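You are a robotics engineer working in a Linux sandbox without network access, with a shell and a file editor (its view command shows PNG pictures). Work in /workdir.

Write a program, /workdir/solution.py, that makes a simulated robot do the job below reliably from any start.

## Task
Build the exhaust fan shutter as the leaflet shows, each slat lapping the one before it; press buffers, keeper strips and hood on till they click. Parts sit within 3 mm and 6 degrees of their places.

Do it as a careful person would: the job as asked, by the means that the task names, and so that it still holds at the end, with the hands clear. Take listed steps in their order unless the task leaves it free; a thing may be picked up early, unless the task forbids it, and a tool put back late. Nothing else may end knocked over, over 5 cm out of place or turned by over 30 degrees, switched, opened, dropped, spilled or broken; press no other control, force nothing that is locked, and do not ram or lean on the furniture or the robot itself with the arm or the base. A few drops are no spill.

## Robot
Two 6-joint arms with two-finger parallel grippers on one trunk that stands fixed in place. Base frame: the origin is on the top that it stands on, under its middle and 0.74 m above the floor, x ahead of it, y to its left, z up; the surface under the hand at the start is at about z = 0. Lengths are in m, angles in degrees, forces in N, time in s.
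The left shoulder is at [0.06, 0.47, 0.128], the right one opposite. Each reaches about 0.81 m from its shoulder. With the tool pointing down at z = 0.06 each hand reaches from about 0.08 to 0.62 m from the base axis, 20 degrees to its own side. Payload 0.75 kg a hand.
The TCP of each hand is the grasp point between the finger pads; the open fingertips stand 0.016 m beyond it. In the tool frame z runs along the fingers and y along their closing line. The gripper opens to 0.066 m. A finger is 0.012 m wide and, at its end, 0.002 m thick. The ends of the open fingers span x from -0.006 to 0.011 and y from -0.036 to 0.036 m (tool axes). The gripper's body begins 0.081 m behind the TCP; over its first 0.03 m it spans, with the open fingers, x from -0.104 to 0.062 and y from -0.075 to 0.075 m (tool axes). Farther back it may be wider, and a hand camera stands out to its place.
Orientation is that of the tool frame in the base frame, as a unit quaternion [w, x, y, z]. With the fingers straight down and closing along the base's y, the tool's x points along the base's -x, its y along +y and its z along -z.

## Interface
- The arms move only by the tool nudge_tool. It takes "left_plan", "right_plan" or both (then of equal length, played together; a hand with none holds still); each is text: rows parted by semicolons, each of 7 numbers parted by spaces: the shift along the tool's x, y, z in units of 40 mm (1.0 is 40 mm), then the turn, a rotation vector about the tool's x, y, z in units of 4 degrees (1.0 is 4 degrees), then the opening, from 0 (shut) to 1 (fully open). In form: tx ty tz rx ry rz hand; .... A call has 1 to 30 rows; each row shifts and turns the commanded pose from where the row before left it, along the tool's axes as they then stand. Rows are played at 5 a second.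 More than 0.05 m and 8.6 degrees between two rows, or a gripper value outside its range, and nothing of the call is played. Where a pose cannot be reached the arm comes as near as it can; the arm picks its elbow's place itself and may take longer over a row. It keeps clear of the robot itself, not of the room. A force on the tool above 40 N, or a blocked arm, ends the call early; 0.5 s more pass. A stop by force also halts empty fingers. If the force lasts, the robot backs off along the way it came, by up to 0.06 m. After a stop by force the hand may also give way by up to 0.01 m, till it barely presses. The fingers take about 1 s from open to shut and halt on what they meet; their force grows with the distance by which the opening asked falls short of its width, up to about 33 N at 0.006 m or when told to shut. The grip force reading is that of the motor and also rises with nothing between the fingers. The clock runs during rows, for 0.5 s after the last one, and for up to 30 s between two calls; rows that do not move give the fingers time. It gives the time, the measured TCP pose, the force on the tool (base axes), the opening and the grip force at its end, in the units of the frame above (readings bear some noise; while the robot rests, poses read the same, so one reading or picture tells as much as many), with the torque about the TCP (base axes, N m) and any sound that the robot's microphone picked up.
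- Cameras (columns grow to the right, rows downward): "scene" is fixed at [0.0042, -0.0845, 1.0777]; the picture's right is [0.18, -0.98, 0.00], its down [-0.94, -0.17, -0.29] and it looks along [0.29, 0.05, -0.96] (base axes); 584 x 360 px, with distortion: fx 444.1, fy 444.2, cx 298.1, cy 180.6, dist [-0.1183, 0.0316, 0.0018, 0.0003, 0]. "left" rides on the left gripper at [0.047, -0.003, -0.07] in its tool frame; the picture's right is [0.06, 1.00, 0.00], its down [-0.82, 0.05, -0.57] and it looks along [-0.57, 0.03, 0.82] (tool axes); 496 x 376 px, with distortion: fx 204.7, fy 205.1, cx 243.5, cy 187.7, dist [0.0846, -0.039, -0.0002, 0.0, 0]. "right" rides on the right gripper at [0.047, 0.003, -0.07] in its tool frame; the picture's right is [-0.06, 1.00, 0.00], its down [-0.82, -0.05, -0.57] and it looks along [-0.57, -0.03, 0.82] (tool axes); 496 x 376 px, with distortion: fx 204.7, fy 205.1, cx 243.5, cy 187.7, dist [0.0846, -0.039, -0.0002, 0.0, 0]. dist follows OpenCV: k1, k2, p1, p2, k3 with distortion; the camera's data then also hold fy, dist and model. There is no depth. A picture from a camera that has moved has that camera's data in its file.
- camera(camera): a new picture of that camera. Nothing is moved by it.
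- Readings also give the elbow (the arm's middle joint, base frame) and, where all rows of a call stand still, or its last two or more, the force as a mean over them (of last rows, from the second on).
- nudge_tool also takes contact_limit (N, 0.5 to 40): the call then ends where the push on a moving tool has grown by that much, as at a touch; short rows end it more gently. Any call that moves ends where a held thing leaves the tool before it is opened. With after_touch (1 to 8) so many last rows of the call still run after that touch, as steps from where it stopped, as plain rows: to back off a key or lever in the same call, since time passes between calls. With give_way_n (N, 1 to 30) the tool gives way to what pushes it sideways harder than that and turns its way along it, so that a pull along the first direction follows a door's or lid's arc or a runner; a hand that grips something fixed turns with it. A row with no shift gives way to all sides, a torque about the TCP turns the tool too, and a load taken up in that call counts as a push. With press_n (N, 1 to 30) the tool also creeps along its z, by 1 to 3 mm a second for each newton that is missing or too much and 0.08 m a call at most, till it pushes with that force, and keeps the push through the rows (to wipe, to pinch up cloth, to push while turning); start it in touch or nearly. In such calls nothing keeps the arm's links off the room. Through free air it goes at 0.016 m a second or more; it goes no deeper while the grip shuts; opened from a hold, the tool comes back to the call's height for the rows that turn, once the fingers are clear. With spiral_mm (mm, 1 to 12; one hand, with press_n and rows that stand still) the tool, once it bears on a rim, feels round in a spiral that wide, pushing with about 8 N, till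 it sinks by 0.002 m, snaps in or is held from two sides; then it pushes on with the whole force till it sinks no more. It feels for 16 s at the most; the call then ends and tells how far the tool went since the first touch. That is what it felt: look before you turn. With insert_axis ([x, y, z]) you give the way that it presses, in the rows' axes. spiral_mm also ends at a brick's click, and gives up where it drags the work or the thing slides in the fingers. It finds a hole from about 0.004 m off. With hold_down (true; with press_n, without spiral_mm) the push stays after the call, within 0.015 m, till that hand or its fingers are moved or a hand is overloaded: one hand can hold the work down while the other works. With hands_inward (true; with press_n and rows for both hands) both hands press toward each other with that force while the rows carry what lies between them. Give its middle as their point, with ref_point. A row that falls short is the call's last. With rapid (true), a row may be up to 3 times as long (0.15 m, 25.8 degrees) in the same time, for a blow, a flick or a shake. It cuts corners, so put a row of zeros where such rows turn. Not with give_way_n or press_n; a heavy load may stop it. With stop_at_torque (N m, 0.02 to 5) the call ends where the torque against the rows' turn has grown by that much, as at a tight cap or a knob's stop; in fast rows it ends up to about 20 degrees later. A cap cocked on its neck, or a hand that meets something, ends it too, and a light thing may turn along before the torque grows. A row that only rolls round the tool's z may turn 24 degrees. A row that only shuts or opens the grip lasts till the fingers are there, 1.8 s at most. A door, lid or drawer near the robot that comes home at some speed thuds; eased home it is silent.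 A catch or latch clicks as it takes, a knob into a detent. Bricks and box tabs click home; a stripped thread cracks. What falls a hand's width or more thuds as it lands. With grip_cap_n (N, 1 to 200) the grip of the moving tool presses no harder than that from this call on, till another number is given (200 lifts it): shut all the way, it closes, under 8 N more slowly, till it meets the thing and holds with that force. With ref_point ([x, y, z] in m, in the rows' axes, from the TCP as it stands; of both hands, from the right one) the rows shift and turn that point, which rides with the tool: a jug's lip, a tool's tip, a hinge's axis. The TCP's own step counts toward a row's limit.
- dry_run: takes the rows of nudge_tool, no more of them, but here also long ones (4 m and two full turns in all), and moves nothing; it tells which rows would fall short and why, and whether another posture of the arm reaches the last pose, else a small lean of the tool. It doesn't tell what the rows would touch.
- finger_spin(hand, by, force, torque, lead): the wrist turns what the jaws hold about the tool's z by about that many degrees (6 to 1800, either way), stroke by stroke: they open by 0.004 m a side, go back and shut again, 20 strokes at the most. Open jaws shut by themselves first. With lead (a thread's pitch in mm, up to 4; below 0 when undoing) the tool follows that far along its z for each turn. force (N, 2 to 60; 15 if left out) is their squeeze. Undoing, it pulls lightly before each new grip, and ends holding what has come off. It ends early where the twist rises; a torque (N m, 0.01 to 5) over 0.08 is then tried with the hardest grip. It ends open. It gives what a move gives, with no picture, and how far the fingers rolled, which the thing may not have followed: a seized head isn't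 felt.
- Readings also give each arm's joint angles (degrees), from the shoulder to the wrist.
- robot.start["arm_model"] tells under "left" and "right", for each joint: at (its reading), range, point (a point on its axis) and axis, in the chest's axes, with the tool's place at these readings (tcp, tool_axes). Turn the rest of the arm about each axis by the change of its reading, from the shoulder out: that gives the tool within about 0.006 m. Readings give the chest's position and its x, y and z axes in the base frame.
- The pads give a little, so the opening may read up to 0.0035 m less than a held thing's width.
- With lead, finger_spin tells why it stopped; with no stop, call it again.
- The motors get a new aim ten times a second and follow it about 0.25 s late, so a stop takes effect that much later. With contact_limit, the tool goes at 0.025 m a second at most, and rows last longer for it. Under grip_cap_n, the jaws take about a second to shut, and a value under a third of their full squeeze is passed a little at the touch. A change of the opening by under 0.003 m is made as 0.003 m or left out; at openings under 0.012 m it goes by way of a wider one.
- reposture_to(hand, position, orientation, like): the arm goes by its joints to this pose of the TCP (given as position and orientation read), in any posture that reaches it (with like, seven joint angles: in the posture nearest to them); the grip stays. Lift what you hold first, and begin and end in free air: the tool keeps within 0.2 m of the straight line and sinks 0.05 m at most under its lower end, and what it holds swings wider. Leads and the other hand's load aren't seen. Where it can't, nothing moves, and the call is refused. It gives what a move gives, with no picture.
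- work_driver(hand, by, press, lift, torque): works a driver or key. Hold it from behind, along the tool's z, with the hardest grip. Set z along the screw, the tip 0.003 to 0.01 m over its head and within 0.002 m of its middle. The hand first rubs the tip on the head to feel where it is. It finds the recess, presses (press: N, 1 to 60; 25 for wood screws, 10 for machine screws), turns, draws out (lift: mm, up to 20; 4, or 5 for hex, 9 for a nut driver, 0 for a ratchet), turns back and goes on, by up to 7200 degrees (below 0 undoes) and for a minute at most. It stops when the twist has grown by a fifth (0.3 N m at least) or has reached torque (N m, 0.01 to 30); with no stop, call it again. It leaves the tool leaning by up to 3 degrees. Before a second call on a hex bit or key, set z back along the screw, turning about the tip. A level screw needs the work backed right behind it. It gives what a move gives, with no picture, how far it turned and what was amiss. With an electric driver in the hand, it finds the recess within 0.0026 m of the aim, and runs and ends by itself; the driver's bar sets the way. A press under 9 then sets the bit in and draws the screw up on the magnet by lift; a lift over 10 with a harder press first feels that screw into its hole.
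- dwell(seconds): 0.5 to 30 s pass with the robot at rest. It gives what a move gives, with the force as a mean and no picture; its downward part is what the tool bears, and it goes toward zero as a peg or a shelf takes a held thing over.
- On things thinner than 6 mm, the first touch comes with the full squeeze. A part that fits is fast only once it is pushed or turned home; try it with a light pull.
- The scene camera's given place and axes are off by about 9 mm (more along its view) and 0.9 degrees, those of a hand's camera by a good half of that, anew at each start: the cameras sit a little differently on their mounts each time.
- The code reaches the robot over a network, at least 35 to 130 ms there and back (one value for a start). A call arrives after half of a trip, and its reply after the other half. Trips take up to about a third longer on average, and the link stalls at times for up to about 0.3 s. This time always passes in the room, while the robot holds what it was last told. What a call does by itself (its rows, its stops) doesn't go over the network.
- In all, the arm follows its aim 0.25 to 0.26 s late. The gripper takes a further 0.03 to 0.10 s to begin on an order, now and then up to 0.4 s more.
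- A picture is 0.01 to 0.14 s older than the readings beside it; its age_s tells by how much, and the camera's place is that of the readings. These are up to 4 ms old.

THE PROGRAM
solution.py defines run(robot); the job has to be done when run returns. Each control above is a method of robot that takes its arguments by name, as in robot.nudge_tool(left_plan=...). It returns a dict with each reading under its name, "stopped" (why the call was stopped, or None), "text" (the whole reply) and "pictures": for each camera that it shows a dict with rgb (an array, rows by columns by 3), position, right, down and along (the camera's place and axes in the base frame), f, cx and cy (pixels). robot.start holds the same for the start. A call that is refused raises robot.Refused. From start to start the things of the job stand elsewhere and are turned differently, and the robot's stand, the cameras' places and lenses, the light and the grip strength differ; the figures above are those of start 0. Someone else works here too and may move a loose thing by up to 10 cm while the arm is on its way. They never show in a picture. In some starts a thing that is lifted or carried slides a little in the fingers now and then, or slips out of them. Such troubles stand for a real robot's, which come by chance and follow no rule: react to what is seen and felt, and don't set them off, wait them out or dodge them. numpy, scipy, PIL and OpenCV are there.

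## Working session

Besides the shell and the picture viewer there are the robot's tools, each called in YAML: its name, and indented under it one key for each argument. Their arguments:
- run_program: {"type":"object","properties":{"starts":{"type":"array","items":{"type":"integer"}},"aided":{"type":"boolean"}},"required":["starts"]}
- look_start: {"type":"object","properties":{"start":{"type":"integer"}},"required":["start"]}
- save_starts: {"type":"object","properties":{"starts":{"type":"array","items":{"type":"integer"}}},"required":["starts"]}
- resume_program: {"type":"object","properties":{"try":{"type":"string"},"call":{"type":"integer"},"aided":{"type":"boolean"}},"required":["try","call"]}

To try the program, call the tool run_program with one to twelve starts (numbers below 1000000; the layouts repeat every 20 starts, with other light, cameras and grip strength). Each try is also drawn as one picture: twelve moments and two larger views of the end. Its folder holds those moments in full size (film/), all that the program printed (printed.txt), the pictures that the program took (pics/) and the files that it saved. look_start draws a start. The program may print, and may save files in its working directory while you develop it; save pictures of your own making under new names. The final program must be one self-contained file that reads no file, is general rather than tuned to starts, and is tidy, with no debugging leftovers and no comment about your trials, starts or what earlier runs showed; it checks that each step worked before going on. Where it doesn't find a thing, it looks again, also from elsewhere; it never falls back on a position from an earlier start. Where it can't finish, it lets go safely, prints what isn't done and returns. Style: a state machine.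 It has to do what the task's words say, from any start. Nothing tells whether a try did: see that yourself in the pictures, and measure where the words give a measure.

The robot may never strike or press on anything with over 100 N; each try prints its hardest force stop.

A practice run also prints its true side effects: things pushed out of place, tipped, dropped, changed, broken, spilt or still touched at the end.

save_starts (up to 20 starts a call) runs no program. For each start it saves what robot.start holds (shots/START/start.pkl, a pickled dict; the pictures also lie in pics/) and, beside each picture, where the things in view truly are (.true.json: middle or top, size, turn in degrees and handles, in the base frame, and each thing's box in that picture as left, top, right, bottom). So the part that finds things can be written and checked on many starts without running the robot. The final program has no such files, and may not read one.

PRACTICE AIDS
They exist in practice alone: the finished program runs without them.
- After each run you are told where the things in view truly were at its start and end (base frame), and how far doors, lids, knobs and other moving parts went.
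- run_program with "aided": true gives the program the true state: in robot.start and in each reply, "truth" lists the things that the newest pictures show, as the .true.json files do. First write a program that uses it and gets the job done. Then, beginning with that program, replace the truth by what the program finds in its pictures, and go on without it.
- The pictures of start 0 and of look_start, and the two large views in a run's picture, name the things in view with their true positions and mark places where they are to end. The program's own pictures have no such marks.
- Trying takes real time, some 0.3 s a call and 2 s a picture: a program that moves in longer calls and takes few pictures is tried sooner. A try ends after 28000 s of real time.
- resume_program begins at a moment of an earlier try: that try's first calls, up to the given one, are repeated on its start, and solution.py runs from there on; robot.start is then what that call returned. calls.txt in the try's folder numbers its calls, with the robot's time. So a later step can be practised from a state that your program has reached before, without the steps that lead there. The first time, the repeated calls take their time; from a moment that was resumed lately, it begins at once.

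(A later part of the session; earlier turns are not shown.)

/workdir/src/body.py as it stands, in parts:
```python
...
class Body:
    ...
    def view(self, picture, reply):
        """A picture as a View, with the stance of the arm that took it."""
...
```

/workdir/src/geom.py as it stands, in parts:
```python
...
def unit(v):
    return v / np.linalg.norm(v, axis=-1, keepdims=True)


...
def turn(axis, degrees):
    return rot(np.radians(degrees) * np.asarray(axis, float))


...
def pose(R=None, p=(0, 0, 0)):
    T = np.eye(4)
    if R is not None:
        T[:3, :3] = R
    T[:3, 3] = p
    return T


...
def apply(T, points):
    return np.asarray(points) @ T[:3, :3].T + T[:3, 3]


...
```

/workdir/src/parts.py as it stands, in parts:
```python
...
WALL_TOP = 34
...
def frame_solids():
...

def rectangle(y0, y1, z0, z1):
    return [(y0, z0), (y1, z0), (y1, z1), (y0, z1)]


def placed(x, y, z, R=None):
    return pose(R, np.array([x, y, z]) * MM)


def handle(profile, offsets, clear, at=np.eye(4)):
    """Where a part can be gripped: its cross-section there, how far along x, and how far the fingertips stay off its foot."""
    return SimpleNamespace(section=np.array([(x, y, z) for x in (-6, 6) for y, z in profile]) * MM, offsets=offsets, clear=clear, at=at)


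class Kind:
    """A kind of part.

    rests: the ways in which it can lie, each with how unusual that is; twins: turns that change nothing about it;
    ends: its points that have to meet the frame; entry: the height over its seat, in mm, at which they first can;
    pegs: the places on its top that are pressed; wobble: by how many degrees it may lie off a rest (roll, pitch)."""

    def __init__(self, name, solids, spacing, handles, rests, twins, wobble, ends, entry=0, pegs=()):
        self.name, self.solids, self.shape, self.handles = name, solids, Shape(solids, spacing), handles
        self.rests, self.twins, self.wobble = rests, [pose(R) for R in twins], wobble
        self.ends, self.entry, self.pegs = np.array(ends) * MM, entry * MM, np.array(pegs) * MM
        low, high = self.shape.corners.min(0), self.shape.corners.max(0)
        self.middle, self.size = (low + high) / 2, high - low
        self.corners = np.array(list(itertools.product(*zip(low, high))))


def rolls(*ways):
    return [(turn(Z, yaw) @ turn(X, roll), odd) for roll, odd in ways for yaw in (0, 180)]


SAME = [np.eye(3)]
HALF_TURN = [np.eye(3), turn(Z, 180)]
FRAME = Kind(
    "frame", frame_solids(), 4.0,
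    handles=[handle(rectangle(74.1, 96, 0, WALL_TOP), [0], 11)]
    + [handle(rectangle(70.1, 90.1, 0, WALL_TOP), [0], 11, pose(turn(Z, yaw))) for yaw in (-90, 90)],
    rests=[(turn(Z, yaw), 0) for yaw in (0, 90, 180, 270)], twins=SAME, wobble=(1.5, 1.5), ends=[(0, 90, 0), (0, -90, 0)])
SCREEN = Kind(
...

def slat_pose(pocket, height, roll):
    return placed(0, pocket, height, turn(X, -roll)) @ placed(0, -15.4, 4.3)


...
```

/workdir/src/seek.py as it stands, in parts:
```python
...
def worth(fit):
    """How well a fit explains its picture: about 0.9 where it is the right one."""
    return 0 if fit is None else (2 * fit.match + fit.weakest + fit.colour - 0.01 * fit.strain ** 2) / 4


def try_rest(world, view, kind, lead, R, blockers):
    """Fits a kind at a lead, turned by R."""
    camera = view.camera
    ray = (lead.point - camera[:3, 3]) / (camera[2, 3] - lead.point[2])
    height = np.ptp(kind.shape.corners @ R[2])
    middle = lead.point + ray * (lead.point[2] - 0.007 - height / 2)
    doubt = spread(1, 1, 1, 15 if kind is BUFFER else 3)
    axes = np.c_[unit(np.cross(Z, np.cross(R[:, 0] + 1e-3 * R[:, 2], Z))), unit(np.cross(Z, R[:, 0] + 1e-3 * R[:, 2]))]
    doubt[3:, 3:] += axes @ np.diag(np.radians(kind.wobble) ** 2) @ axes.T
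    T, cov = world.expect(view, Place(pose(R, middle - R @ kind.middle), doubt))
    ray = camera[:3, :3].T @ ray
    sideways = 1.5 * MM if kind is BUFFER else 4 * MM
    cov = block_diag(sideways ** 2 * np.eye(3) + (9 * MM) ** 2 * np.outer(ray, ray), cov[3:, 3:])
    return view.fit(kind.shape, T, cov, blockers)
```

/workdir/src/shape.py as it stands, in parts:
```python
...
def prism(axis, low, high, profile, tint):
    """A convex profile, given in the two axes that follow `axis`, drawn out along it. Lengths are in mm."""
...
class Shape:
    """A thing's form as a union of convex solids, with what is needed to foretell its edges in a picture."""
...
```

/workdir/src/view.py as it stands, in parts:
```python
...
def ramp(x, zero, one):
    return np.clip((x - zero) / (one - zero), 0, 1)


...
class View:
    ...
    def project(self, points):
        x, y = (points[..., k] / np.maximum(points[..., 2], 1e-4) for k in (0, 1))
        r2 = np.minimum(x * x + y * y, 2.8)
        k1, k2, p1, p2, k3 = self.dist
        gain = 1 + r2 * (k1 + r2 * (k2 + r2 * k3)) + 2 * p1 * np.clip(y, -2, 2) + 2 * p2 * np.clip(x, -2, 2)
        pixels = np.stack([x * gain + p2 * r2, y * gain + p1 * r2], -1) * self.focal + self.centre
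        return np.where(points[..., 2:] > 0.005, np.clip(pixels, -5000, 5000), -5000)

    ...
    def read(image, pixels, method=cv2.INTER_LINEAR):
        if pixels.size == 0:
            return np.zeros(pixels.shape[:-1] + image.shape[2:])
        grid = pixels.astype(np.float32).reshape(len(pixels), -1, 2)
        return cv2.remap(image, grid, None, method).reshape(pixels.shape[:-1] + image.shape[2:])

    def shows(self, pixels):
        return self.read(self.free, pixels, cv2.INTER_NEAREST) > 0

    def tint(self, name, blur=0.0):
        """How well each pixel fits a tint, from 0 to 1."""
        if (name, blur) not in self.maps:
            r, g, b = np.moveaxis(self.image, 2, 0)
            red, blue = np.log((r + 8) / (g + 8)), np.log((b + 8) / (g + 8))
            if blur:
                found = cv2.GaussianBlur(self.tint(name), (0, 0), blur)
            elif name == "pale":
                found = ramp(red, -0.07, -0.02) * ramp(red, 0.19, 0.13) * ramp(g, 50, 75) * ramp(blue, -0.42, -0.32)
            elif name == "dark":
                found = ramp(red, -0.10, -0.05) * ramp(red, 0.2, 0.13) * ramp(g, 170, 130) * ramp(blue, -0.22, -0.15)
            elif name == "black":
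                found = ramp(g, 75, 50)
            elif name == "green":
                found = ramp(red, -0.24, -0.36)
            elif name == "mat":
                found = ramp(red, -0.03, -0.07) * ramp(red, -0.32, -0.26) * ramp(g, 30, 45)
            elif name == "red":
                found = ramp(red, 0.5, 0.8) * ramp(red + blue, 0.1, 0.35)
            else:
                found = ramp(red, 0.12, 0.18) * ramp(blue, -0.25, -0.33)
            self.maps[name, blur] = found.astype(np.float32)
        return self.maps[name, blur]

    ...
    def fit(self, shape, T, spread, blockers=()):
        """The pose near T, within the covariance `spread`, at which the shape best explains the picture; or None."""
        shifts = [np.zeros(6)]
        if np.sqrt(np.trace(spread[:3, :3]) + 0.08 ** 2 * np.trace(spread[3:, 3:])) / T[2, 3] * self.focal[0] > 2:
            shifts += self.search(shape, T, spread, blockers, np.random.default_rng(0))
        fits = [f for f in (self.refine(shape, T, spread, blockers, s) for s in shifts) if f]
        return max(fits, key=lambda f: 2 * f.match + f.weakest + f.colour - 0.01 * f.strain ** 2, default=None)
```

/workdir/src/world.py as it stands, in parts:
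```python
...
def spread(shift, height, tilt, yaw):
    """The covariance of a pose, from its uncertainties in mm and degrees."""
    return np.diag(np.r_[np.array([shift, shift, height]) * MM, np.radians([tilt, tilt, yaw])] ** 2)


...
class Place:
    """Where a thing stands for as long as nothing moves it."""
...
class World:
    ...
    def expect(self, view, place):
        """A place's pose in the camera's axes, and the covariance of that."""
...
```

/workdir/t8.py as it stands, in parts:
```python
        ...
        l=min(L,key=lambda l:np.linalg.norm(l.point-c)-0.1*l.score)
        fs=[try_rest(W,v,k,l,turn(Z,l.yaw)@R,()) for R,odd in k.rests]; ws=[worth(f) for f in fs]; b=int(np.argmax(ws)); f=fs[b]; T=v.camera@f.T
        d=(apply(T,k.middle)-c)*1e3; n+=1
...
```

View /workdir/v/m.png

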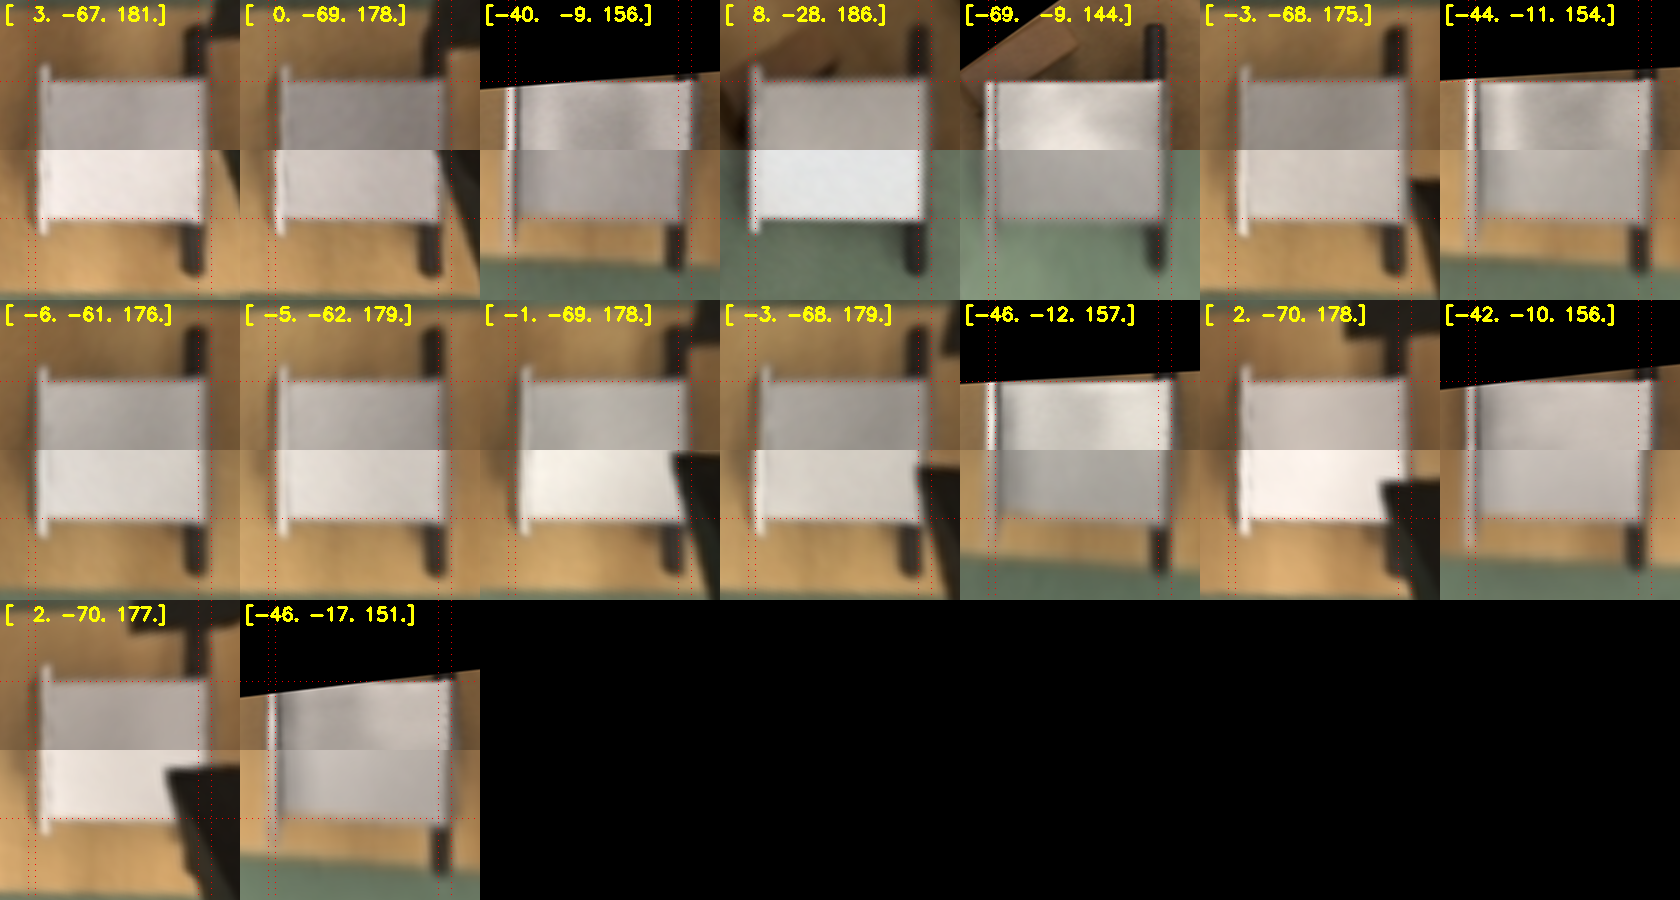

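View /workdir/v/id_strip.png

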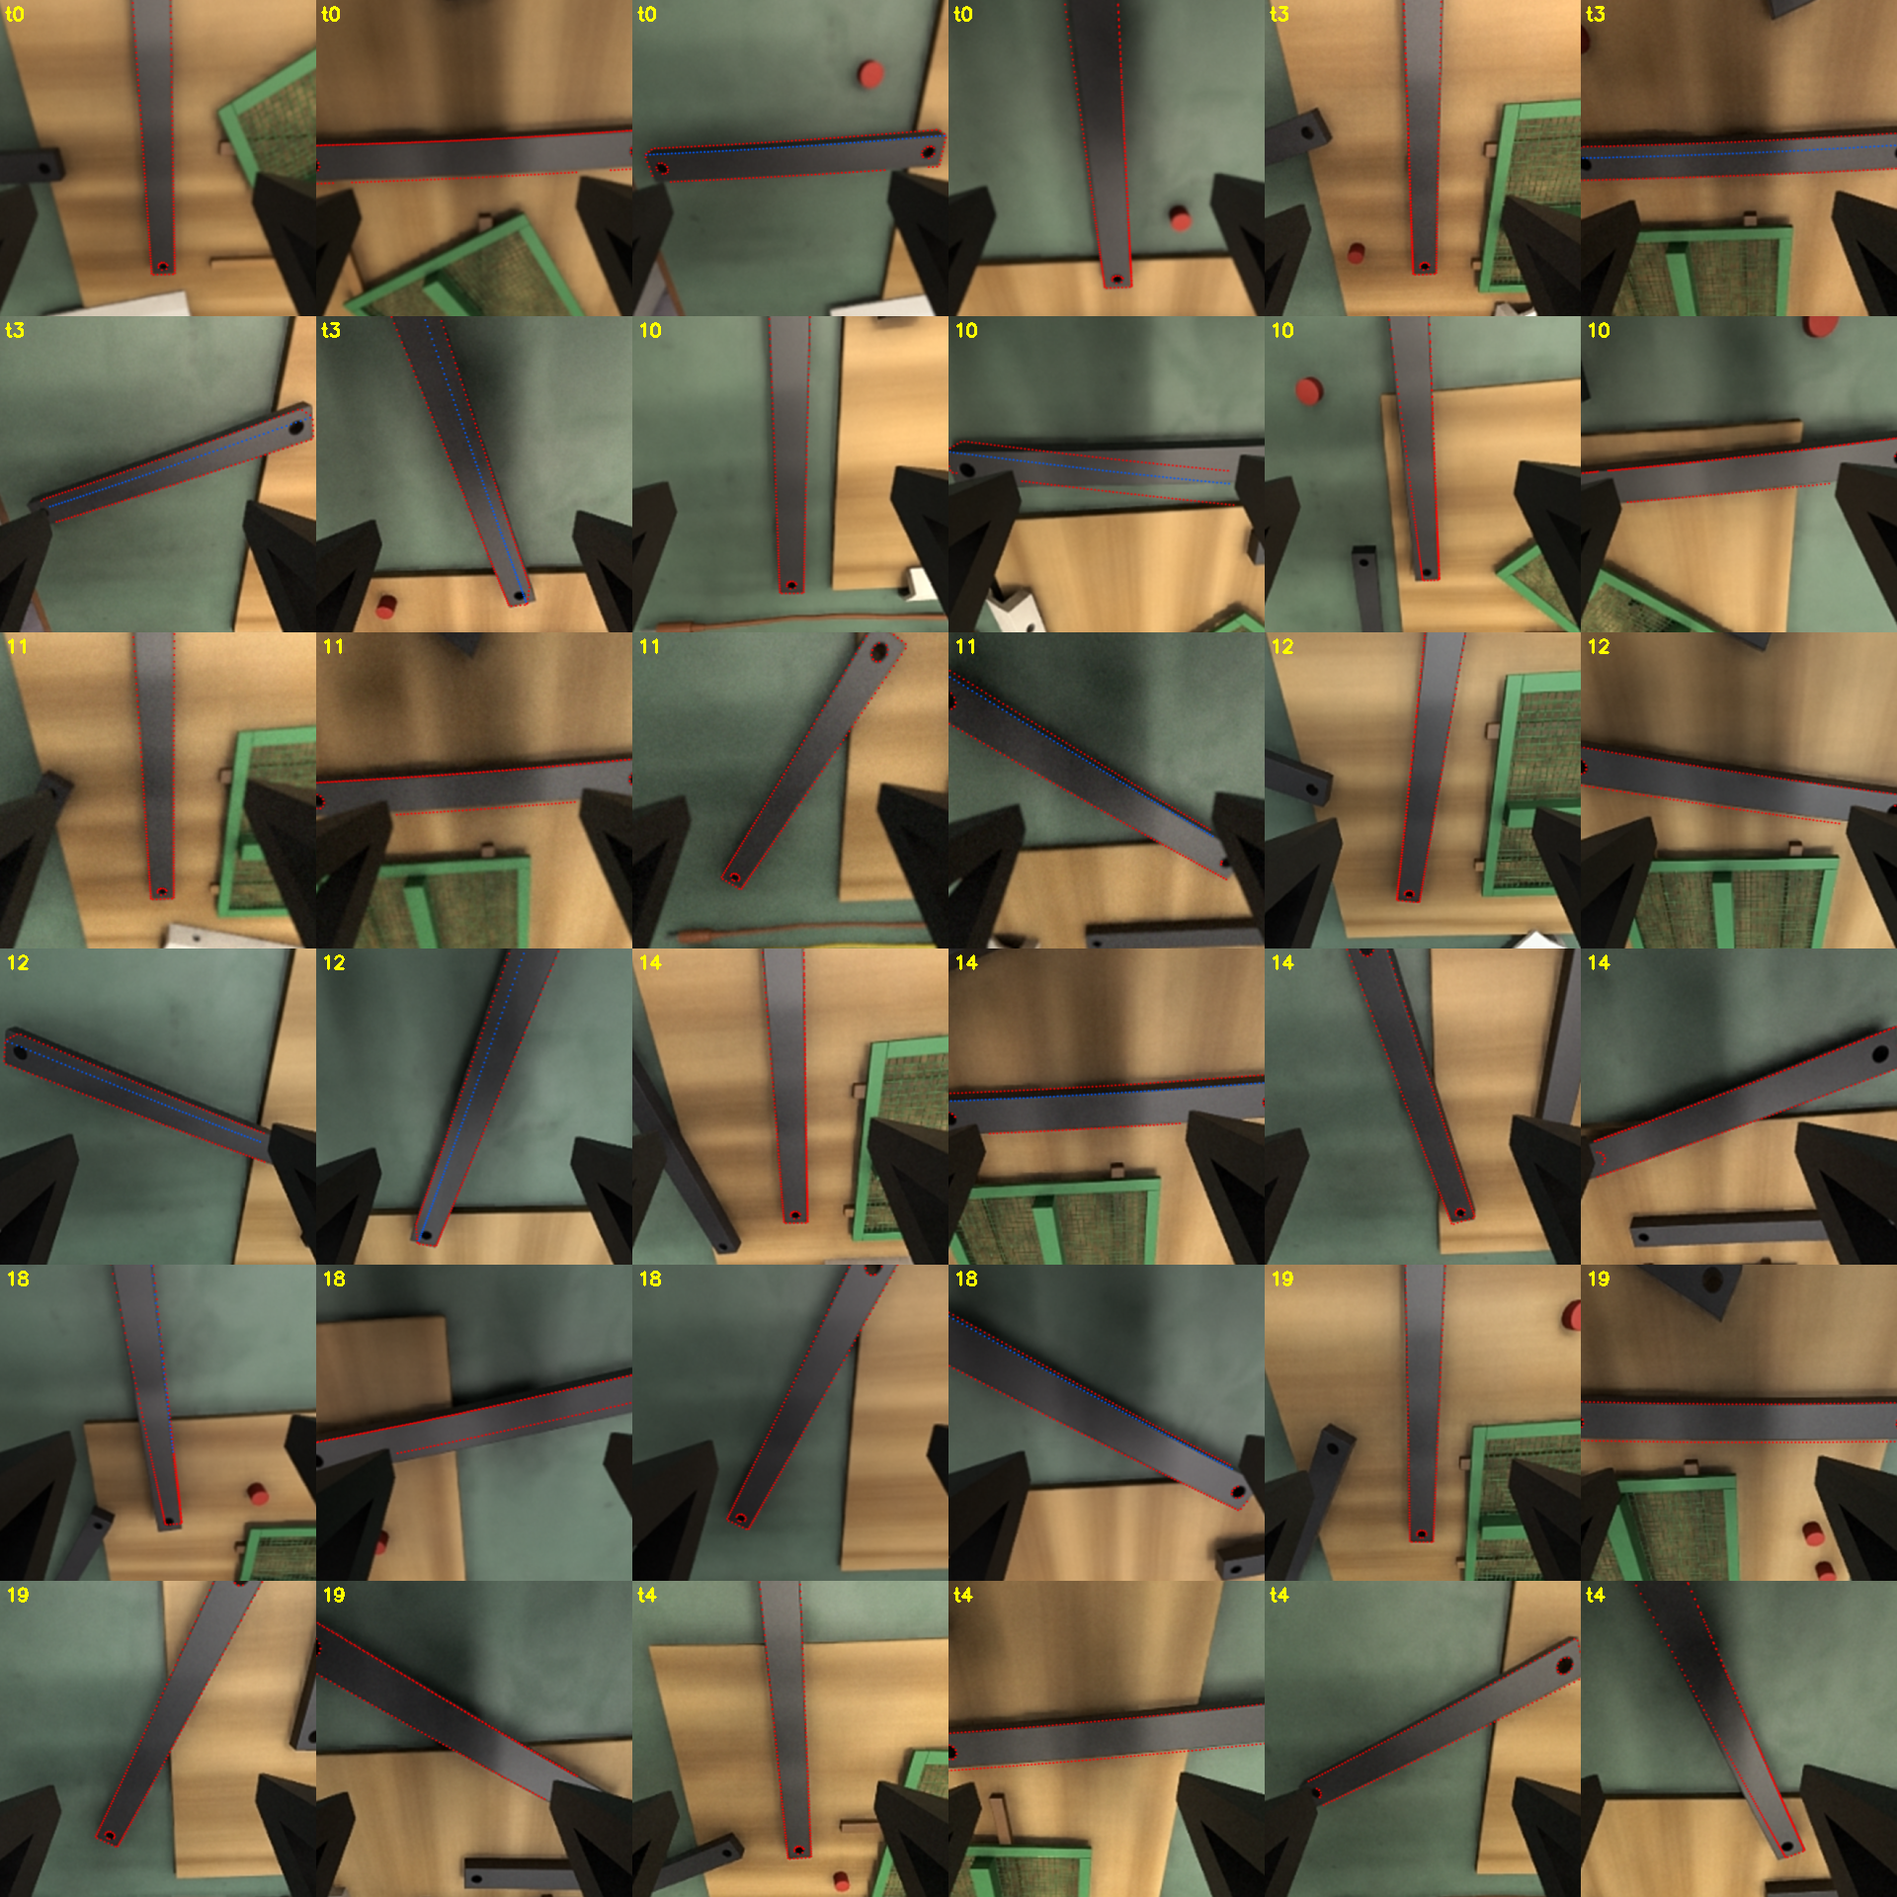

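```bash
cd /workdir && cat v/id_screen.txt; cut -c1-110 v/id_frame.txt | awk 'NR%2'
```

```text
0 l0.61 y120 *79  67 | m0.89 w0.78 c0.65 d [ 3.5 -1.5 -0.8] tilt 0/0 yaw 117/-61
0 l0.61 y120 *82  61 | m0.89 w0.86 c0.67 d [ 3.  -1.2 -0.5] tilt 0/0 yaw 117/-61
3 l0.73 y90 *85  62 | m0.92 w0.86 c0.73 d [ 4.3  4.6 -0.4] tilt 0/0 yaw 89/-91
3 l0.73 y90 *85  69 | m0.94 w0.84 c0.73 d [4.6 4.8 0. ] tilt 0/0 yaw 89/-91
10 l0.61 y48 *81  68 | m0.90 w0.82 c0.66 d [-2.7  2.1  2.1] tilt 0/0 yaw 45/-134
10 l0.50 y48 *79  65 | m0.89 w0.83 c0.58 d [-2.8  1.7  2. ] tilt 0/0 yaw 45/-134
11 l0.68 y90 *77  52 | m0.87 w0.76 c0.58 d [ 4.2  3.2 -1.2] tilt 0/0 yaw 90/-90
11 l0.63 y90 *79  59 | m0.89 w0.81 c0.59 d [ 4.2  3.  -1.3] tilt 0/0 yaw 90/-90
12 l0.68 y90 *82  61 | m0.92 w0.84 c0.64 d [ 2.1 -0.3 -2.2] tilt 0/0 yaw 88/-92
12 l0.60 y90 *82  66 | m0.93 w0.83 c0.63 d [ 1.9 -0.8 -2.4] tilt 0/0 yaw 87/-92
14 l0.65 y90 *80  57 | m0.91 w0.82 c0.61 d [-0.9  0.  -0.7] tilt 0/0 yaw 89/-90
14 l0.66 y90 *80  66 | m0.92 w0.79 c0.59 d [-1.3  0.1 -0.7] tilt 0/0 yaw 89/-90
18 l0.70 y90 *82  58 | m0.91 w0.83 c0.67 d [-0.6 -0.4 -0.1] tilt 0/0 yaw 89/-90
18 l0.66 y90 *82  66 | m0.92 w0.84 c0.63 d [-0.5  0.1  0.2] tilt 0/0 yaw 89/-90
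19 l0.71 y90 *84  61 | m0.92 w0.86 c0.68 d [-4.5 -4.2 -0.6] tilt 0/0 yaw 89/-90
19 l0.67 y90 *83  69 | m0.92 w0.82 c0.68 d [-4.5 -4.2 -0.7] tilt 0/0 yaw 89/-90
4 l0.67 y84 *83  65 | m0.91 w0.85 c0.67 d [-2.7 -1.5 -1.1] tilt 0/1 yaw 84/85
4 l0.61 y84 *81  66 | m0.90 w0.85 c0.62 d [-2.3 -1.5 -0.5] tilt 0/1 yaw 84/85
0.2889575958251953
0 l0.64 y0  53  69  53 *91 | m0.91 w0.88 c1.00 d [ 3.6 -1.5  0.8] tilt 0/0 yaw -85/-85
0 l0.53 y0  50  66  43 *93 | m0.93 w0.91 c0.99 d [ 2.6 -1.5 -0. ] tilt 0/0 yaw -85/-85
0 l0.48 y96  60  45 *90  41 | m0.90 w0.86 c0.99 d [ 3.  -1.1  0.6] tilt 0/0 yaw -85/-85
0 l0.49 y96  71  50 *85  52 | m0.85 w0.74 c1.00 d [ 5.4 -2.7 -0.1] tilt 0/0 yaw -86/-85
0 l0.54 y6  43  62  46 *88 | m0.87 w0.80 c1.00 d [ 3.1 -1.3  0.3] tilt 0/0 yaw -86/-85
0 l0.50 y96  61  45 *85  48 | m0.85 w0.76 c1.00 d [ 2.7 -1.8  0.5] tilt 0/0 yaw -86/-85
3 l0.68 y24 *93  52  72  52 | m0.93 w0.91 c0.99 d [1.1 1.5 0.9] tilt 0/0 yaw 22/22
3 l0.56 y24 *91  45  62  47 | m0.92 w0.87 c0.97 d [1.4 2.  0. ] tilt 0/0 yaw 22/22
3 l0.52 y24 *87  45  53  52 | m0.87 w0.81 c0.95 d [0.9 1.7 0.5] tilt 0/0 yaw 22/22
3 l0.56 y24 *89  45  66  45 | m0.91 w0.87 c0.91 d [1.7 1.8 1.8] tilt 0/0 yaw 22/22
3 l0.61 y24 *93  46  57  55 | m0.93 w0.90 c1.00 d [1.3 2.  0.2] tilt 0/0 yaw 22/22
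3 l0.47 y24 *91  51  53  46 | m0.92 w0.86 c0.97 d [1.  2.4 0.4] tilt 0/0 yaw 22/22
10 l0.55 y174  51 *87  50  63 | m0.86 w0.78 c1.00 d [-4.3  0.2  0.3] tilt 0/0 yaw -94/-94
10 l0.54 y84  54  48 *87  55 | m0.88 w0.81 c0.99 d [-3.3  1.6  0.4] tilt 0/0 yaw -94/-94
10 l0.52 y84  51  45 *90  47 | m0.90 w0.84 c0.99 d [-2.9  1.8  0.5] tilt 0/0 yaw -94/-94
10 l0.43 y0  52  70  54 *89 | m0.90 w0.84 c1.00 d [-3.1  2.3  3.5] tilt 0/0 yaw -94/-94
10 l0.52 y174  51 *93  52  67 | m0.93 w0.88 c1.00 d [-3.2  1.6  0.3] tilt 0/0 yaw -94/-94
10 l0.43 y84  55  43 *87  46 | m0.87 w0.78 c1.00 d [-2.8  1.5  0.4] tilt 0/0 yaw -94/-94
11 l0.67 y6 *93  53  71  50 | m0.93 w0.91 c1.00 d [-1.4  1.   0.1] tilt 0/0 yaw 6/6
11 l0.54 y6 *92  48  60  45 | m0.93 w0.89 c0.98 d [-0.8  1.2  0.4] tilt 0/0 yaw 6/6
11 l0.50 y96  47  60  49 *84 | m0.86 w0.71 c0.97 d [-0.6  0.9  0.4] tilt 0/0 yaw 6/6
11 l0.57 y6 *87  53  70  47 | m0.86 w0.77 c1.00 d [0.1 0.3 1.1] tilt 0/0 yaw 6/6
11 l0.55 y96  47  61  45 *85 | m0.84 w0.79 c1.00 d [-0.5  1.1  0.5] tilt 0/0 yaw 6/6
11 l0.44 y90  41  43  38 *80 | m0.81 w0.74 c0.98 d [-0.6  1.3  0.1] tilt 0/0 yaw 6/6
12 l0.62 y174  48 *86  50  67 | m0.85 w0.77 c1.00 d [ 0.1 -0.7  0.9] tilt 0/0 yaw -95/-96
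12 l0.55 y174  48 *86  50  62 | m0.86 w0.77 c1.00 d [ 0.6 -0.9  0.2] tilt 0/0 yaw -95/-96
12 l0.50 y84  51  42 *86  47 | m0.87 w0.76 c1.00 d [ 0.7 -1.   0.4] tilt 0/0 yaw -95/-96
12 l0.53 y84  74  55 *93  57 | m0.93 w0.90 c1.00 d [ 1.6 -0.9 -0.9] tilt 0/0 yaw -95/-96
12 l0.46 y174  47 *90  48  58 | m0.90 w0.84 c1.00 d [ 0.9 -0.8  0.6] tilt 0/0 yaw -95/-96
12 l0.47 y84  52  45 *89  44 | m0.90 w0.80 c1.00 d [ 0.6 -1.   0.4] tilt 0/0 yaw -95/-96
14 l0.60 y90  68  52 *88  48 | m0.88 w0.82 c0.99 d [ 0.2  1.1 -0.1] tilt 0/0 yaw -88/-88
14 l0.53 y90  63  51 *89  53 | m0.90 w0.86 c0.97 d [-0.   0.9  0.2] tilt 0/0 yaw -88/-88
14 l0.49 y90  49  41 *88  50 | m0.88 w0.80 c1.00 d [0.2 0.7 0.4] tilt 0/0 yaw -88/-88
14 l0.55 y90  77  52 *92  57 | m0.92 w0.89 c1.00 d [ 1.3  0.6 -0.2] tilt 0/0 yaw -88/-88
14 l0.57 y0  55  64  53 *94 | m0.94 w0.92 c0.99 d [0.2 1.  0.1] tilt 0/0 yaw -88/-88
14 l0.47 y90  52  49 *89  46 | m0.90 w0.84 c1.00 d [0.1 0.8 0.4] tilt 0/0 yaw -88/-88
18 l0.75 y174  72  53 *90  56 | m0.89 w0.85 c1.00 d [-0.3 -0.9  1.2] tilt 0/0 yaw -7/-7
18 l0.54 y174  58  47 *90  43 | m0.90 w0.85 c0.99 d [ 0.3 -0.1  0.5] tilt 0/0 yaw -7/-7
18 l0.55 y174  52  45 *81  48 | m0.81 w0.69 c0.97 d [ 0.2 -0.1  0.3] tilt 0/0 yaw -7/-7
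18 l0.51 y174  80  47 *93  52 | m0.94 w0.89 c1.00 d [0.9 0.3 2.4] tilt 0/0 yaw -7/-7
18 l0.53 y84  54  61  49 *91 | m0.92 w0.88 c0.99 d [0.4 0.  0.3] tilt 0/0 yaw -7/-7
18 l0.53 y174  57  48 *89  41 | m0.90 w0.83 c1.00 d [-0.  -0.1  0.4] tilt 0/0 yaw -7/-7
19 l0.76 y0  73  48 *92  47 | m0.92 w0.88 c1.00 d [-2.2 -3.5  0.6] tilt 0/0 yaw 179/180
19 l0.60 y0  66  52 *92  47 | m0.93 w0.89 c0.99 d [-1.8 -3.1  0.1] tilt 0/0 yaw 179/180
19 l0.48 y0  55  42 *88  47 | m0.88 w0.85 c0.95 d [-1.5 -3.1  0.3] tilt 0/0 yaw 179/180
19 l0.37 y84  44 *92  46  65 | m0.94 w0.91 c0.99 d [-3.7 -1.6  2. ] tilt 0/0 yaw 179/180
19 l0.44 y90  42 *93  47  56 | m0.94 w0.92 c0.99 d [-1.5 -2.8  0.1] tilt 0/0 yaw 179/180
19 l0.51 y90  49 *86  42  59 | m0.85 w0.77 c0.98 d [-1.7 -3.2  0. ] tilt 0/0 yaw 179/180
4 l0.62 y90  74  54 *91  53 | m0.91 w0.87 c1.00 d [-0.2 -0.1  0. ] tilt 0/0 yaw -89/-90
4 l0.54 y90  57  45 *86  49 | m0.86 w0.77 c0.96 d [-0.   0.1 -0.1] tilt 0/0 yaw -89/-90
4 l0.52 y90  57  44 *87  48 | m0.87 w0.82 c0.98 d [-0.3 -0.1  0.7] tilt 0/0 yaw -89/-90
4 l0.54 y90  71  55 *91  51 | m0.91 w0.86 c1.00 d [-2.   0.4  0.6] tilt 0/0 yaw -89/-90
4 l0.51 y90  63  45 *93  46 | m0.94 w0.91 c0.99 d [-0.4 -0.1  0.5] tilt 0/0 yaw -89/-90
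4 l0.49 y90  50  41 *88  43 | m0.89 w0.82 c1.00 d [-0.1  0.1  0.4] tilt 0/0 yaw -89/-90
1.5162086089452107
```

```bash
cd /workdir && python3 - <<'E'
s=open('src/view.py').read()
s=s.replace("""                found = ramp(red, -0.10, -0.05) * ramp(red, 0.2, 0.13) * ramp(g, 170, 130) * ramp(blue, -0.22, -0.15)
""","""                found = ramp(red, 0.2, 0.13) * ramp(g, 170, 130) * ramp(blue, -0.22, -0.15)
                found = ramp(red, -0.10, -0.05) * np.maximum(found, ramp(g, 45, 32) * ramp(red, 0.7, 0.55))
""")
s=s.replace("found = ramp(red, 0.12, 0.18) * ramp(blue, -0.25, -0.33)","found = ramp(red, 0.12, 0.18) * ramp(red, 0.62, 0.52) * ramp(blue, -0.25, -0.33)")
open('src/view.py','w').write(s)
s=open('src/parts.py').read()
a=s.index('def rectangle'); b=s.index('def slat_pose')
s=s[:a]+'''def rectangle(y0, y1, z0, z1):
    return [(0, y, z) for y in (y0, y1) for z in (z0, z1)]


def placed(x, y, z, R=None):
    return pose(R, np.array([x, y, z]) * MM)


def handle(section, offsets, clear, R=np.eye(3)):
    """Where a part can be gripped: its cross-section, how far from its middle, and how far the fingertips stay off its foot."""
    return SimpleNamespace(section=np.array(section) @ R.T * MM, axis=R[:, 0], offsets=np.array(offsets) * MM, clear=clear * MM)


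class Kind:
    """A kind of part.

    rests: the ways in which it can lie, each with how unusual that is; wobble: by how many degrees it may lie off a rest
    (roll, pitch); twins: turns that change nothing about it; ends: its points that have to meet the frame; entry: the
    height over its seat at which they first can; pegs: the places on its top that are pressed; pins: its black points."""

    def __init__(self, name, solids, spacing, handles, rests, wobble, twins, ends, entry=0, pegs=(), pins=()):
        self.name, self.solids, self.shape, self.handles = name, solids, Shape(solids, spacing), handles
        self.rests, self.wobble, self.twins, self.entry = rests, wobble, [pose(R) for R in twins], entry * MM
        self.ends, self.pegs, self.pins = (np.reshape(points, (-1, 3)) * MM for points in (ends, pegs, pins))
        low, high = self.shape.corners.min(0), self.shape.corners.max(0)
        self.middle, self.size = (low + high) / 2, high - low
        self.corners = np.array(list(itertools.product(*zip(low, high))))


def rolls(*ways):
    return [(turn(Z, yaw) @ turn(X, roll), odd) for roll, odd in ways for yaw in (0, 180)]


SAME = [np.eye(3)]
HALF_TURN = [np.eye(3), turn(Z, 180)]
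FRAME = Kind(
    "frame", frame_solids(), 4.0,
    handles=[handle(rectangle(74.1, 96, 0, WALL_TOP), [0, 20, -20], 11)]
    + [handle(rectangle(70.1, 90.1, 0, WALL_TOP), [0], 11, turn(Z, yaw)) for yaw in (-90, 90)],
    rests=[(turn(Z, yaw), 0) for yaw in (0, 90, 180, 270)], wobble=(1.5, 1.5), twins=SAME, ends=[(0, 90, 0), (0, -90, 0)])
SCREEN = Kind(
    "insect screen",
    [box(61 * s, 68.6 * s, -70.7, 70.7, 0, 4, "green") for s in (-1, 1)] + [box(-61, 61, 63 * s, 70.7 * s, 0, 4, "green") for s in (-1, 1)]
    + [box(-61, 61, -5.85, 5.85, 3.5, 16, "green"), box(-61, 61, -63, 63, 3, 3.5, "mesh")], 4.0,
    handles=[handle(rectangle(-6, 6, 4, 16), [18], 2.5)],
    rests=[(turn(Z, yaw), 0) for yaw in (0, 90)], wobble=(4, 4), twins=HALF_TURN, ends=[(68, 70, 0), (-68, -70, 0)], entry=30)
BUFFER_BODY = rod(2, 0, 12, 0, 0, 6, "red", 16)
BUFFER = Kind(
    "buffer", [BUFFER_BODY], 1.5,
    handles=[handle(BUFFER_BODY.corners / MM @ R, [0], 3, R) for R in [turn(Z, yaw) for yaw in range(0, 180, 30)] + [turn(Y, 90)]],
    rests=[(np.eye(3), 0)] + [(turn(Z, yaw) @ turn(Y, 90), 0.02) for yaw in range(0, 180, 45)], wobble=(0.5, 0.5),
    twins=[turn(Z, yaw) for yaw in range(0, 360, 30)], ends=[(0, 0, 0)], entry=7.5, pegs=[(0, 0, 12)])
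SLAT = Kind(
    "slat", [box(-68.7, 68.7, -18.4, 16.4, -3.1, -1.3, "pale"), box(-68.7, 68.7, -18.4, -16.9, -1.3, 7, "pale"),
             rod(0, -68.7, 68.7, 15.4, -4.3, 2.95, "grey")] + [rod(0, 68.7 * s, 80.5 * s, 15.4, -4.3, 2.25, "black") for s in (-1, 1)], 3.0,
    handles=[handle([(0, -18.4, -3.1), (0, 15.4, -7.3), (0, 18.4, -4.3), (0, -18.4, 7)], [28, 36, 20], 2.2)],
    rests=rolls((0, 0), (165, 0.1)), wobble=(6, 4), twins=SAME, ends=[(80, 15.4, -4.3), (-80, 15.4, -4.3)], entry=7,
    pins=[(75, 15.4, -4.3), (-75, 15.4, -4.3)])
KEEPER = Kind(
    "keeper strip", [box(-88, 88, -8.95, 8.95, 0, 12, "dark")] + [rod(2, 12, 12.1, 80.2 * s, 0, 3.6, "black") for s in (-1, 1)], 3.0,
    handles=[handle(rectangle(-9, 9, 0, 12), [38, 46, 18, 10], 3)],
    rests=[(np.eye(3), 0)] + rolls((90, 0.1)), wobble=(5, 4), twins=HALF_TURN, ends=[(80, 0, 0), (-80, 0, 0)], entry=9,
    pegs=[(72, 0, 12), (-72, 0, 12)])
HOOD = Kind(
    "hood", [box(-69, 69, -9, 9, 0, 9.8, "pale"), box(-69, 69, 5.75, 8.9, 9.8, 22.9, "pale"),
             prism(0, -69, 69, [(8.9, 22.9), (1.4, 36), (-1.75, 36), (5.75, 22.9)], "pale")]
    + [rod(2, z, z + 0.1, 45 * s, 0, 3.45, "black") for s in (-1, 1) for z in (-0.1, 9.8)], 3.0,
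    handles=[handle([(0, y, z) for y, z in ((-9, 0), (9, 0), (8.9, 22.9), (1.4, 36), (-1.75, 36), (-9, 9.8))], [24, 34, 14, 46], 3)],
    rests=rolls((0, 0), (90, 0), (116, 0), (-102, 0.05)), wobble=(8, 4), twins=SAME, ends=[(45, 0, 0), (-45, 0, 0)], entry=9,
    pegs=[(45, 0, 36), (-45, 0, 36)])


'''+s[b:]
open('src/parts.py','w').write(s)
s=open('src/seek.py').read()
a=s.index('def try_rest')
s=s[:a]+'''def merit(view, kind, fit):
    """A fit's worth, less something if the part's pins are not where it puts them."""
    if fit is None:
        return 0
    pixels = view.project(apply(fit.T, kind.pins))
    black = view.read(view.tint("black"), pixels)[view.shows(pixels)]
    return worth(fit) - 0.15 * np.sum(1 - black) / max(len(black), 1)


def resting(kind, R, middle, shift):
    """The place of a part that lies about as R turns it, with its middle known to `shift` mm."""
    if kind is FRAME:
        return Place(pose(R, middle * (1, 1, 0)), spread(shift, 0.2, 0.05, 4))
    doubt = spread(shift, shift, 1, 15 if kind is BUFFER else 4)
    across = unit(np.cross(Z, R[:, 0] + 1e-3 * R[:, 2]))
    axes = np.c_[np.cross(across, Z), across]
    doubt[3:, 3:] += axes @ np.diag(np.radians(kind.wobble) ** 2) @ axes.T
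    return Place(pose(R, middle - R @ kind.middle), doubt)


def try_rest(world, view, kind, point, R, blockers):
    """Fits a kind, turned by R, at the point of a lead."""
    camera = view.camera
    ray = (point - camera[:3, 3]) / (camera[2, 3] - point[2])
    middle = point + ray * (point[2] - (kind is not FRAME) * 0.007 - np.ptp(kind.shape.corners @ R[2]) / 2)
    T, cov = world.expect(view, resting(kind, R, middle, 1))
    ray = camera[:3, :3].T @ ray
    sideways = 1.5 * MM if kind is BUFFER else 4 * MM
    cov = block_diag(sideways ** 2 * np.eye(3) + (9 * MM) ** 2 * np.outer(ray, ray), cov[3:, 3:])
    return view.fit(kind.shape, T, cov, blockers)
'''
open('src/seek.py','w').write(s)
s=open('t8.py').read()
s=s.replace("try_rest(W,v,k,l,","try_rest(W,v,k,l.point,").replace("ws=[worth(f) for f in fs]","ws=[merit(v,k,f) for f in fs]")
open('t8.py','w').write(s)
E
for n in 'shutter slat' 'keeper strip'; do python3 t8.py "$n" | cut -c1-100 | awk '{printf "%s%s", $0, (NR%2? "  ||  ":"\n")}' | sed 's/ m0[^d]*d//g; s/  */ /g'; done
```

```text
0 l0.86 y90 52 *81 71 55 | [ 3.3 -0.4 -0.2] tilt 0/0 yaw -90/-90 || 0 l0.82 y90 43 *62 47 45 | [ 3.1 -1.9 -2.6] tilt 2/0 yaw -90/-90
0 l0.86 y90 54 82 *93 53 | [ 6.2 -0.8 -3.7] tilt 175/0 yaw 89/-90 || 0 l0.87 y90 54 *92 59 63 | [ 3.1 -0.9 0.1] tilt 1/0 yaw -90/-90
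3 l0.90 y54 56 *88 72 48 | [ 0.7 1.1 -0.2] tilt 12/13 yaw -122/-124 || 3 l0.86 y54 66 *88 80 48 | [ 1.6 0.4 -0.8] tilt 10/13 yaw -123/-124
3 l0.88 y90 50 *82 72 53 | [1.6 1. 1.2] tilt 1/0 yaw -88/-90 || 3 l0.86 y90 64 *90 62 64 | [1.4 1.6 1. ] tilt 1/0 yaw -89/-90
10 l0.87 y90 46 *81 71 50 | [-6. -0.5 0.1] tilt 1/0 yaw -88/-89 || 10 l0.81 y90 41 56 40 *63 | [-10.5 16.3 18.2] tilt 177/0 yaw -88/-89
10 l0.90 y90 44 *81 70 51 | [-6.4 1. -0.3] tilt 1/0 yaw -88/-89 || 10 l0.87 y90 *67 55 38 57 | [-8.3 -2.3 -3.6] tilt 1/0 yaw 91/-89
11 l0.88 y90 51 *79 71 53 | [-2.2 0.8 1.5] tilt 0/0 yaw -89/-90 || 11 l0.80 y90 71 *75 48 62 | [-2.5 -1.4 -0.6] tilt 1/0 yaw -89/-90
11 l0.88 y90 51 *77 77 56 | [-1.5 1.2 1.4] tilt 0/0 yaw -89/-90 || 11 l0.86 y90 69 *92 53 45 | [-2.1 -1.1 -1. ] tilt 0/0 yaw -89/-90
12 l0.85 y90 47 *72 72 51 | [ 1.7 0.1 -0.6] tilt 0/0 yaw -87/-88 || 12 l0.79 y90 42 42 51 *54 | [-3.8 17.1 18.4] tilt 177/0 yaw -87/-88
12 l0.86 y90 47 *72 70 50 | [ 1. -0.1 0.3] tilt 0/0 yaw -87/-88 || 12 l0.83 y90 *66 40 37 59 | [-0.9 -2.1 -2.8] tilt 2/0 yaw 92/-88
14 l0.85 y90 41 83 *85 51 | [ 3.6 1.8 -4.3] tilt 169/0 yaw 90/-88 || 14 l0.83 y90 *66 54 50 56 | [-1.8 -2.8 -6.3] tilt 2/0 yaw 91/-88
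14 l0.87 y90 49 82 *89 53 | [ 3. 1. -4.3] tilt 170/0 yaw 91/-88 || 14 l0.86 y90 67 *90 67 59 | [-0.3 1.1 -1.9] tilt 0/0 yaw -88/-88
18 l0.88 y90 49 *72 70 54 | [3.4 1. 1.2] tilt 0/0 yaw -90/-90 || 18 l0.80 y90 41 56 *67 38 | [6.1 4. 6.1] tilt 175/0 yaw 89/-90
18 l0.89 y90 45 74 *88 52 | [ 6.5 0.6 -2.7] tilt 177/0 yaw 89/-90 || 18 l0.85 y90 40 47 42 *61 | [ 0. 4.8 10.1] tilt 174/0 yaw -89/-90
19 l0.84 y84 49 82 *88 52 | [ 4.8 -2.6 -1.8] tilt 169/0 yaw 86/-93 || 19 l0.79 y84 62 *88 61 65 | [ 1.6 -2. 0.7] tilt 1/0 yaw -93/-93
19 l0.84 y84 51 79 *85 51 | [ 4.9 -3.8 -1.5] tilt 169/0 yaw 85/-93 || 19 l0.84 y84 63 *87 63 61 | [ 1.6 -3. 1.5] tilt 1/0 yaw -93/-93
4 l0.85 y90 49 82 *89 47 | [ 4.3 2.4 -4.7] tilt 169/9 yaw 91/-86 || 4 l0.84 y96 62 *82 69 58 | [ 0.6 -0.7 -1.4] tilt 8/9 yaw -85/-86
4 l0.87 y90 89 85 *89 55 | [ 3.3 1.7 -4.1] tilt 174/5 yaw 90/91 || 4 l0.89 y90 *89 68 64 76 | [0.3 0.5 0.7] tilt 6/5 yaw 91/91
0.3338560461997986 || 0 l0.86 y0 *80 63 63 | [ 3.8 -1.5 -5.1] tilt 3/0 yaw 0/-90 || 0 l0.87 y0 *87 66 62 | [ 2.9 -1.2 0.3] tilt 0/0 yaw 0/-90
0 l0.72 y90 *87 73 78 | [ 3.9 -1.8 -0.1] tilt 2/3 yaw 90/-178 || 0 l0.54 y90 *78 56 57 | [ 3.4 -0.6 9.2] tilt 4/3 yaw 91/-178
3 l0.87 y0 *89 67 75 | [ 5.4 3.4 -6. ] tilt 4/0 yaw 0/-91 || 3 l0.86 y0 *93 72 79 | [ 5.6 3.5 -0. ] tilt 0/0 yaw 0/-91
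3 l0.77 y108 66 *75 71 | [ 9.8 5.2 -4.3] tilt 89/3 yaw 107/16 || 3 l0.73 y108 61 *74 72 | [ 9.9 -21.3 35.7] tilt 85/3 yaw 106/16
10 l0.70 y0 *96 68 69 | [-1.5 2.2 2.1] tilt 1/0 yaw -2/88 || 10 l0.43 y168 *73 56 52 | [ 1.7 7. -8.7] tilt 6/0 yaw 174/88
10 l0.75 y0 56 63 *72 | [ 3.2 -0.5 -2.1] tilt 92/0 yaw -178/92 || 10 l0.57 y6 *71 59 55 | [-8. 4.1 -3.5] tilt 3/0 yaw 0/92
11 l0.87 y0 *85 76 71 | [6.6 2.2 2.5] tilt 2/0 yaw 0/-90 || 11 l0.80 y0 *87 70 76 | [ 6.1 1.6 -0.9] tilt 0/0 yaw 0/-90
11 l0.78 y144 *86 78 69 | [ 9.5 3.9 -1.4] tilt 11/6 yaw 146/56 || 11 l0.70 y144 *87 77 71 | [ 8.4 2.3 -1.2] tilt 5/6 yaw 146/56
12 l0.85 y168 *87 68 67 | [ 1.2 -1.5 -6. ] tilt 3/0 yaw 168/79 || 12 l0.80 y168 *92 77 71 | [ 0.8 -1.3 -2.2] tilt 0/0 yaw 168/79
12 l0.71 y66 73 *74 73 | [ 3.7 -4.5 -8.6] tilt 94/3 yaw 65/157 || 12 l0.55 y66 63 *73 70 | [ 5.1 1.8 -2.3] tilt 94/3 yaw 66/157
14 l0.86 y0 *92 64 69 | [-0.7 -0.1 0.2] tilt 0/0 yaw 0/-90 || 14 l0.81 y0 *93 75 80 | [-1.8 0.1 -0.5] tilt 0/0 yaw 0/-90
14 l0.72 y12 *78 70 66 | [-1. -1.4 -2.3] tilt 6/14 yaw 16/-73 || 14 l0.55 y18 43 62 *69 | [1.6 1.2 0.2] tilt 94/14 yaw -163/-73
18 l0.76 y6 68 68 *71 | [-7. 3.2 33.5] tilt 87/5 yaw -173/-83 || 18 l0.64 y6 *83 61 66 | [-1.7 1.7 2. ] tilt 5/5 yaw 5/-83
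18 l0.76 y150 *95 79 70 | [-1.2 -1.3 0.8] tilt 7/6 yaw 149/-120 || 18 l0.66 y150 *94 73 67 | [-1.4 -0.8 1.3] tilt 5/6 yaw 149/-120
19 l0.80 y174 *93 73 77 | [-5.3 -3. -2.2] tilt 1/0 yaw 176/-93 || 19 l0.84 y174 *95 65 62 | [-6. -2.9 0.7] tilt 1/0 yaw 176/-93
19 l0.83 y150 *93 72 67 | [-7.3 -6.2 -0.1] tilt 6/9 yaw 149/59 || 19 l0.63 y150 *92 69 67 | [-6.2 -5.3 -3.6] tilt 9/9 yaw 149/59
4 l0.76 y0 58 58 *72 | [-4.7 1.4 29. ] tilt 87/0 yaw -177/92 || 4 l0.83 y0 *89 62 66 | [-3.8 -0.5 0.2] tilt 1/0 yaw 1/92
4 l0.80 y114 *90 81 72 | [-4.9 -1.1 -0.5] tilt 13/4 yaw 114/24 || 4 l0.66 y114 67 *76 67 | [-7.4 -7. 28.3] tilt 88/4 yaw 113/24
0.23734533786773682 || 
```

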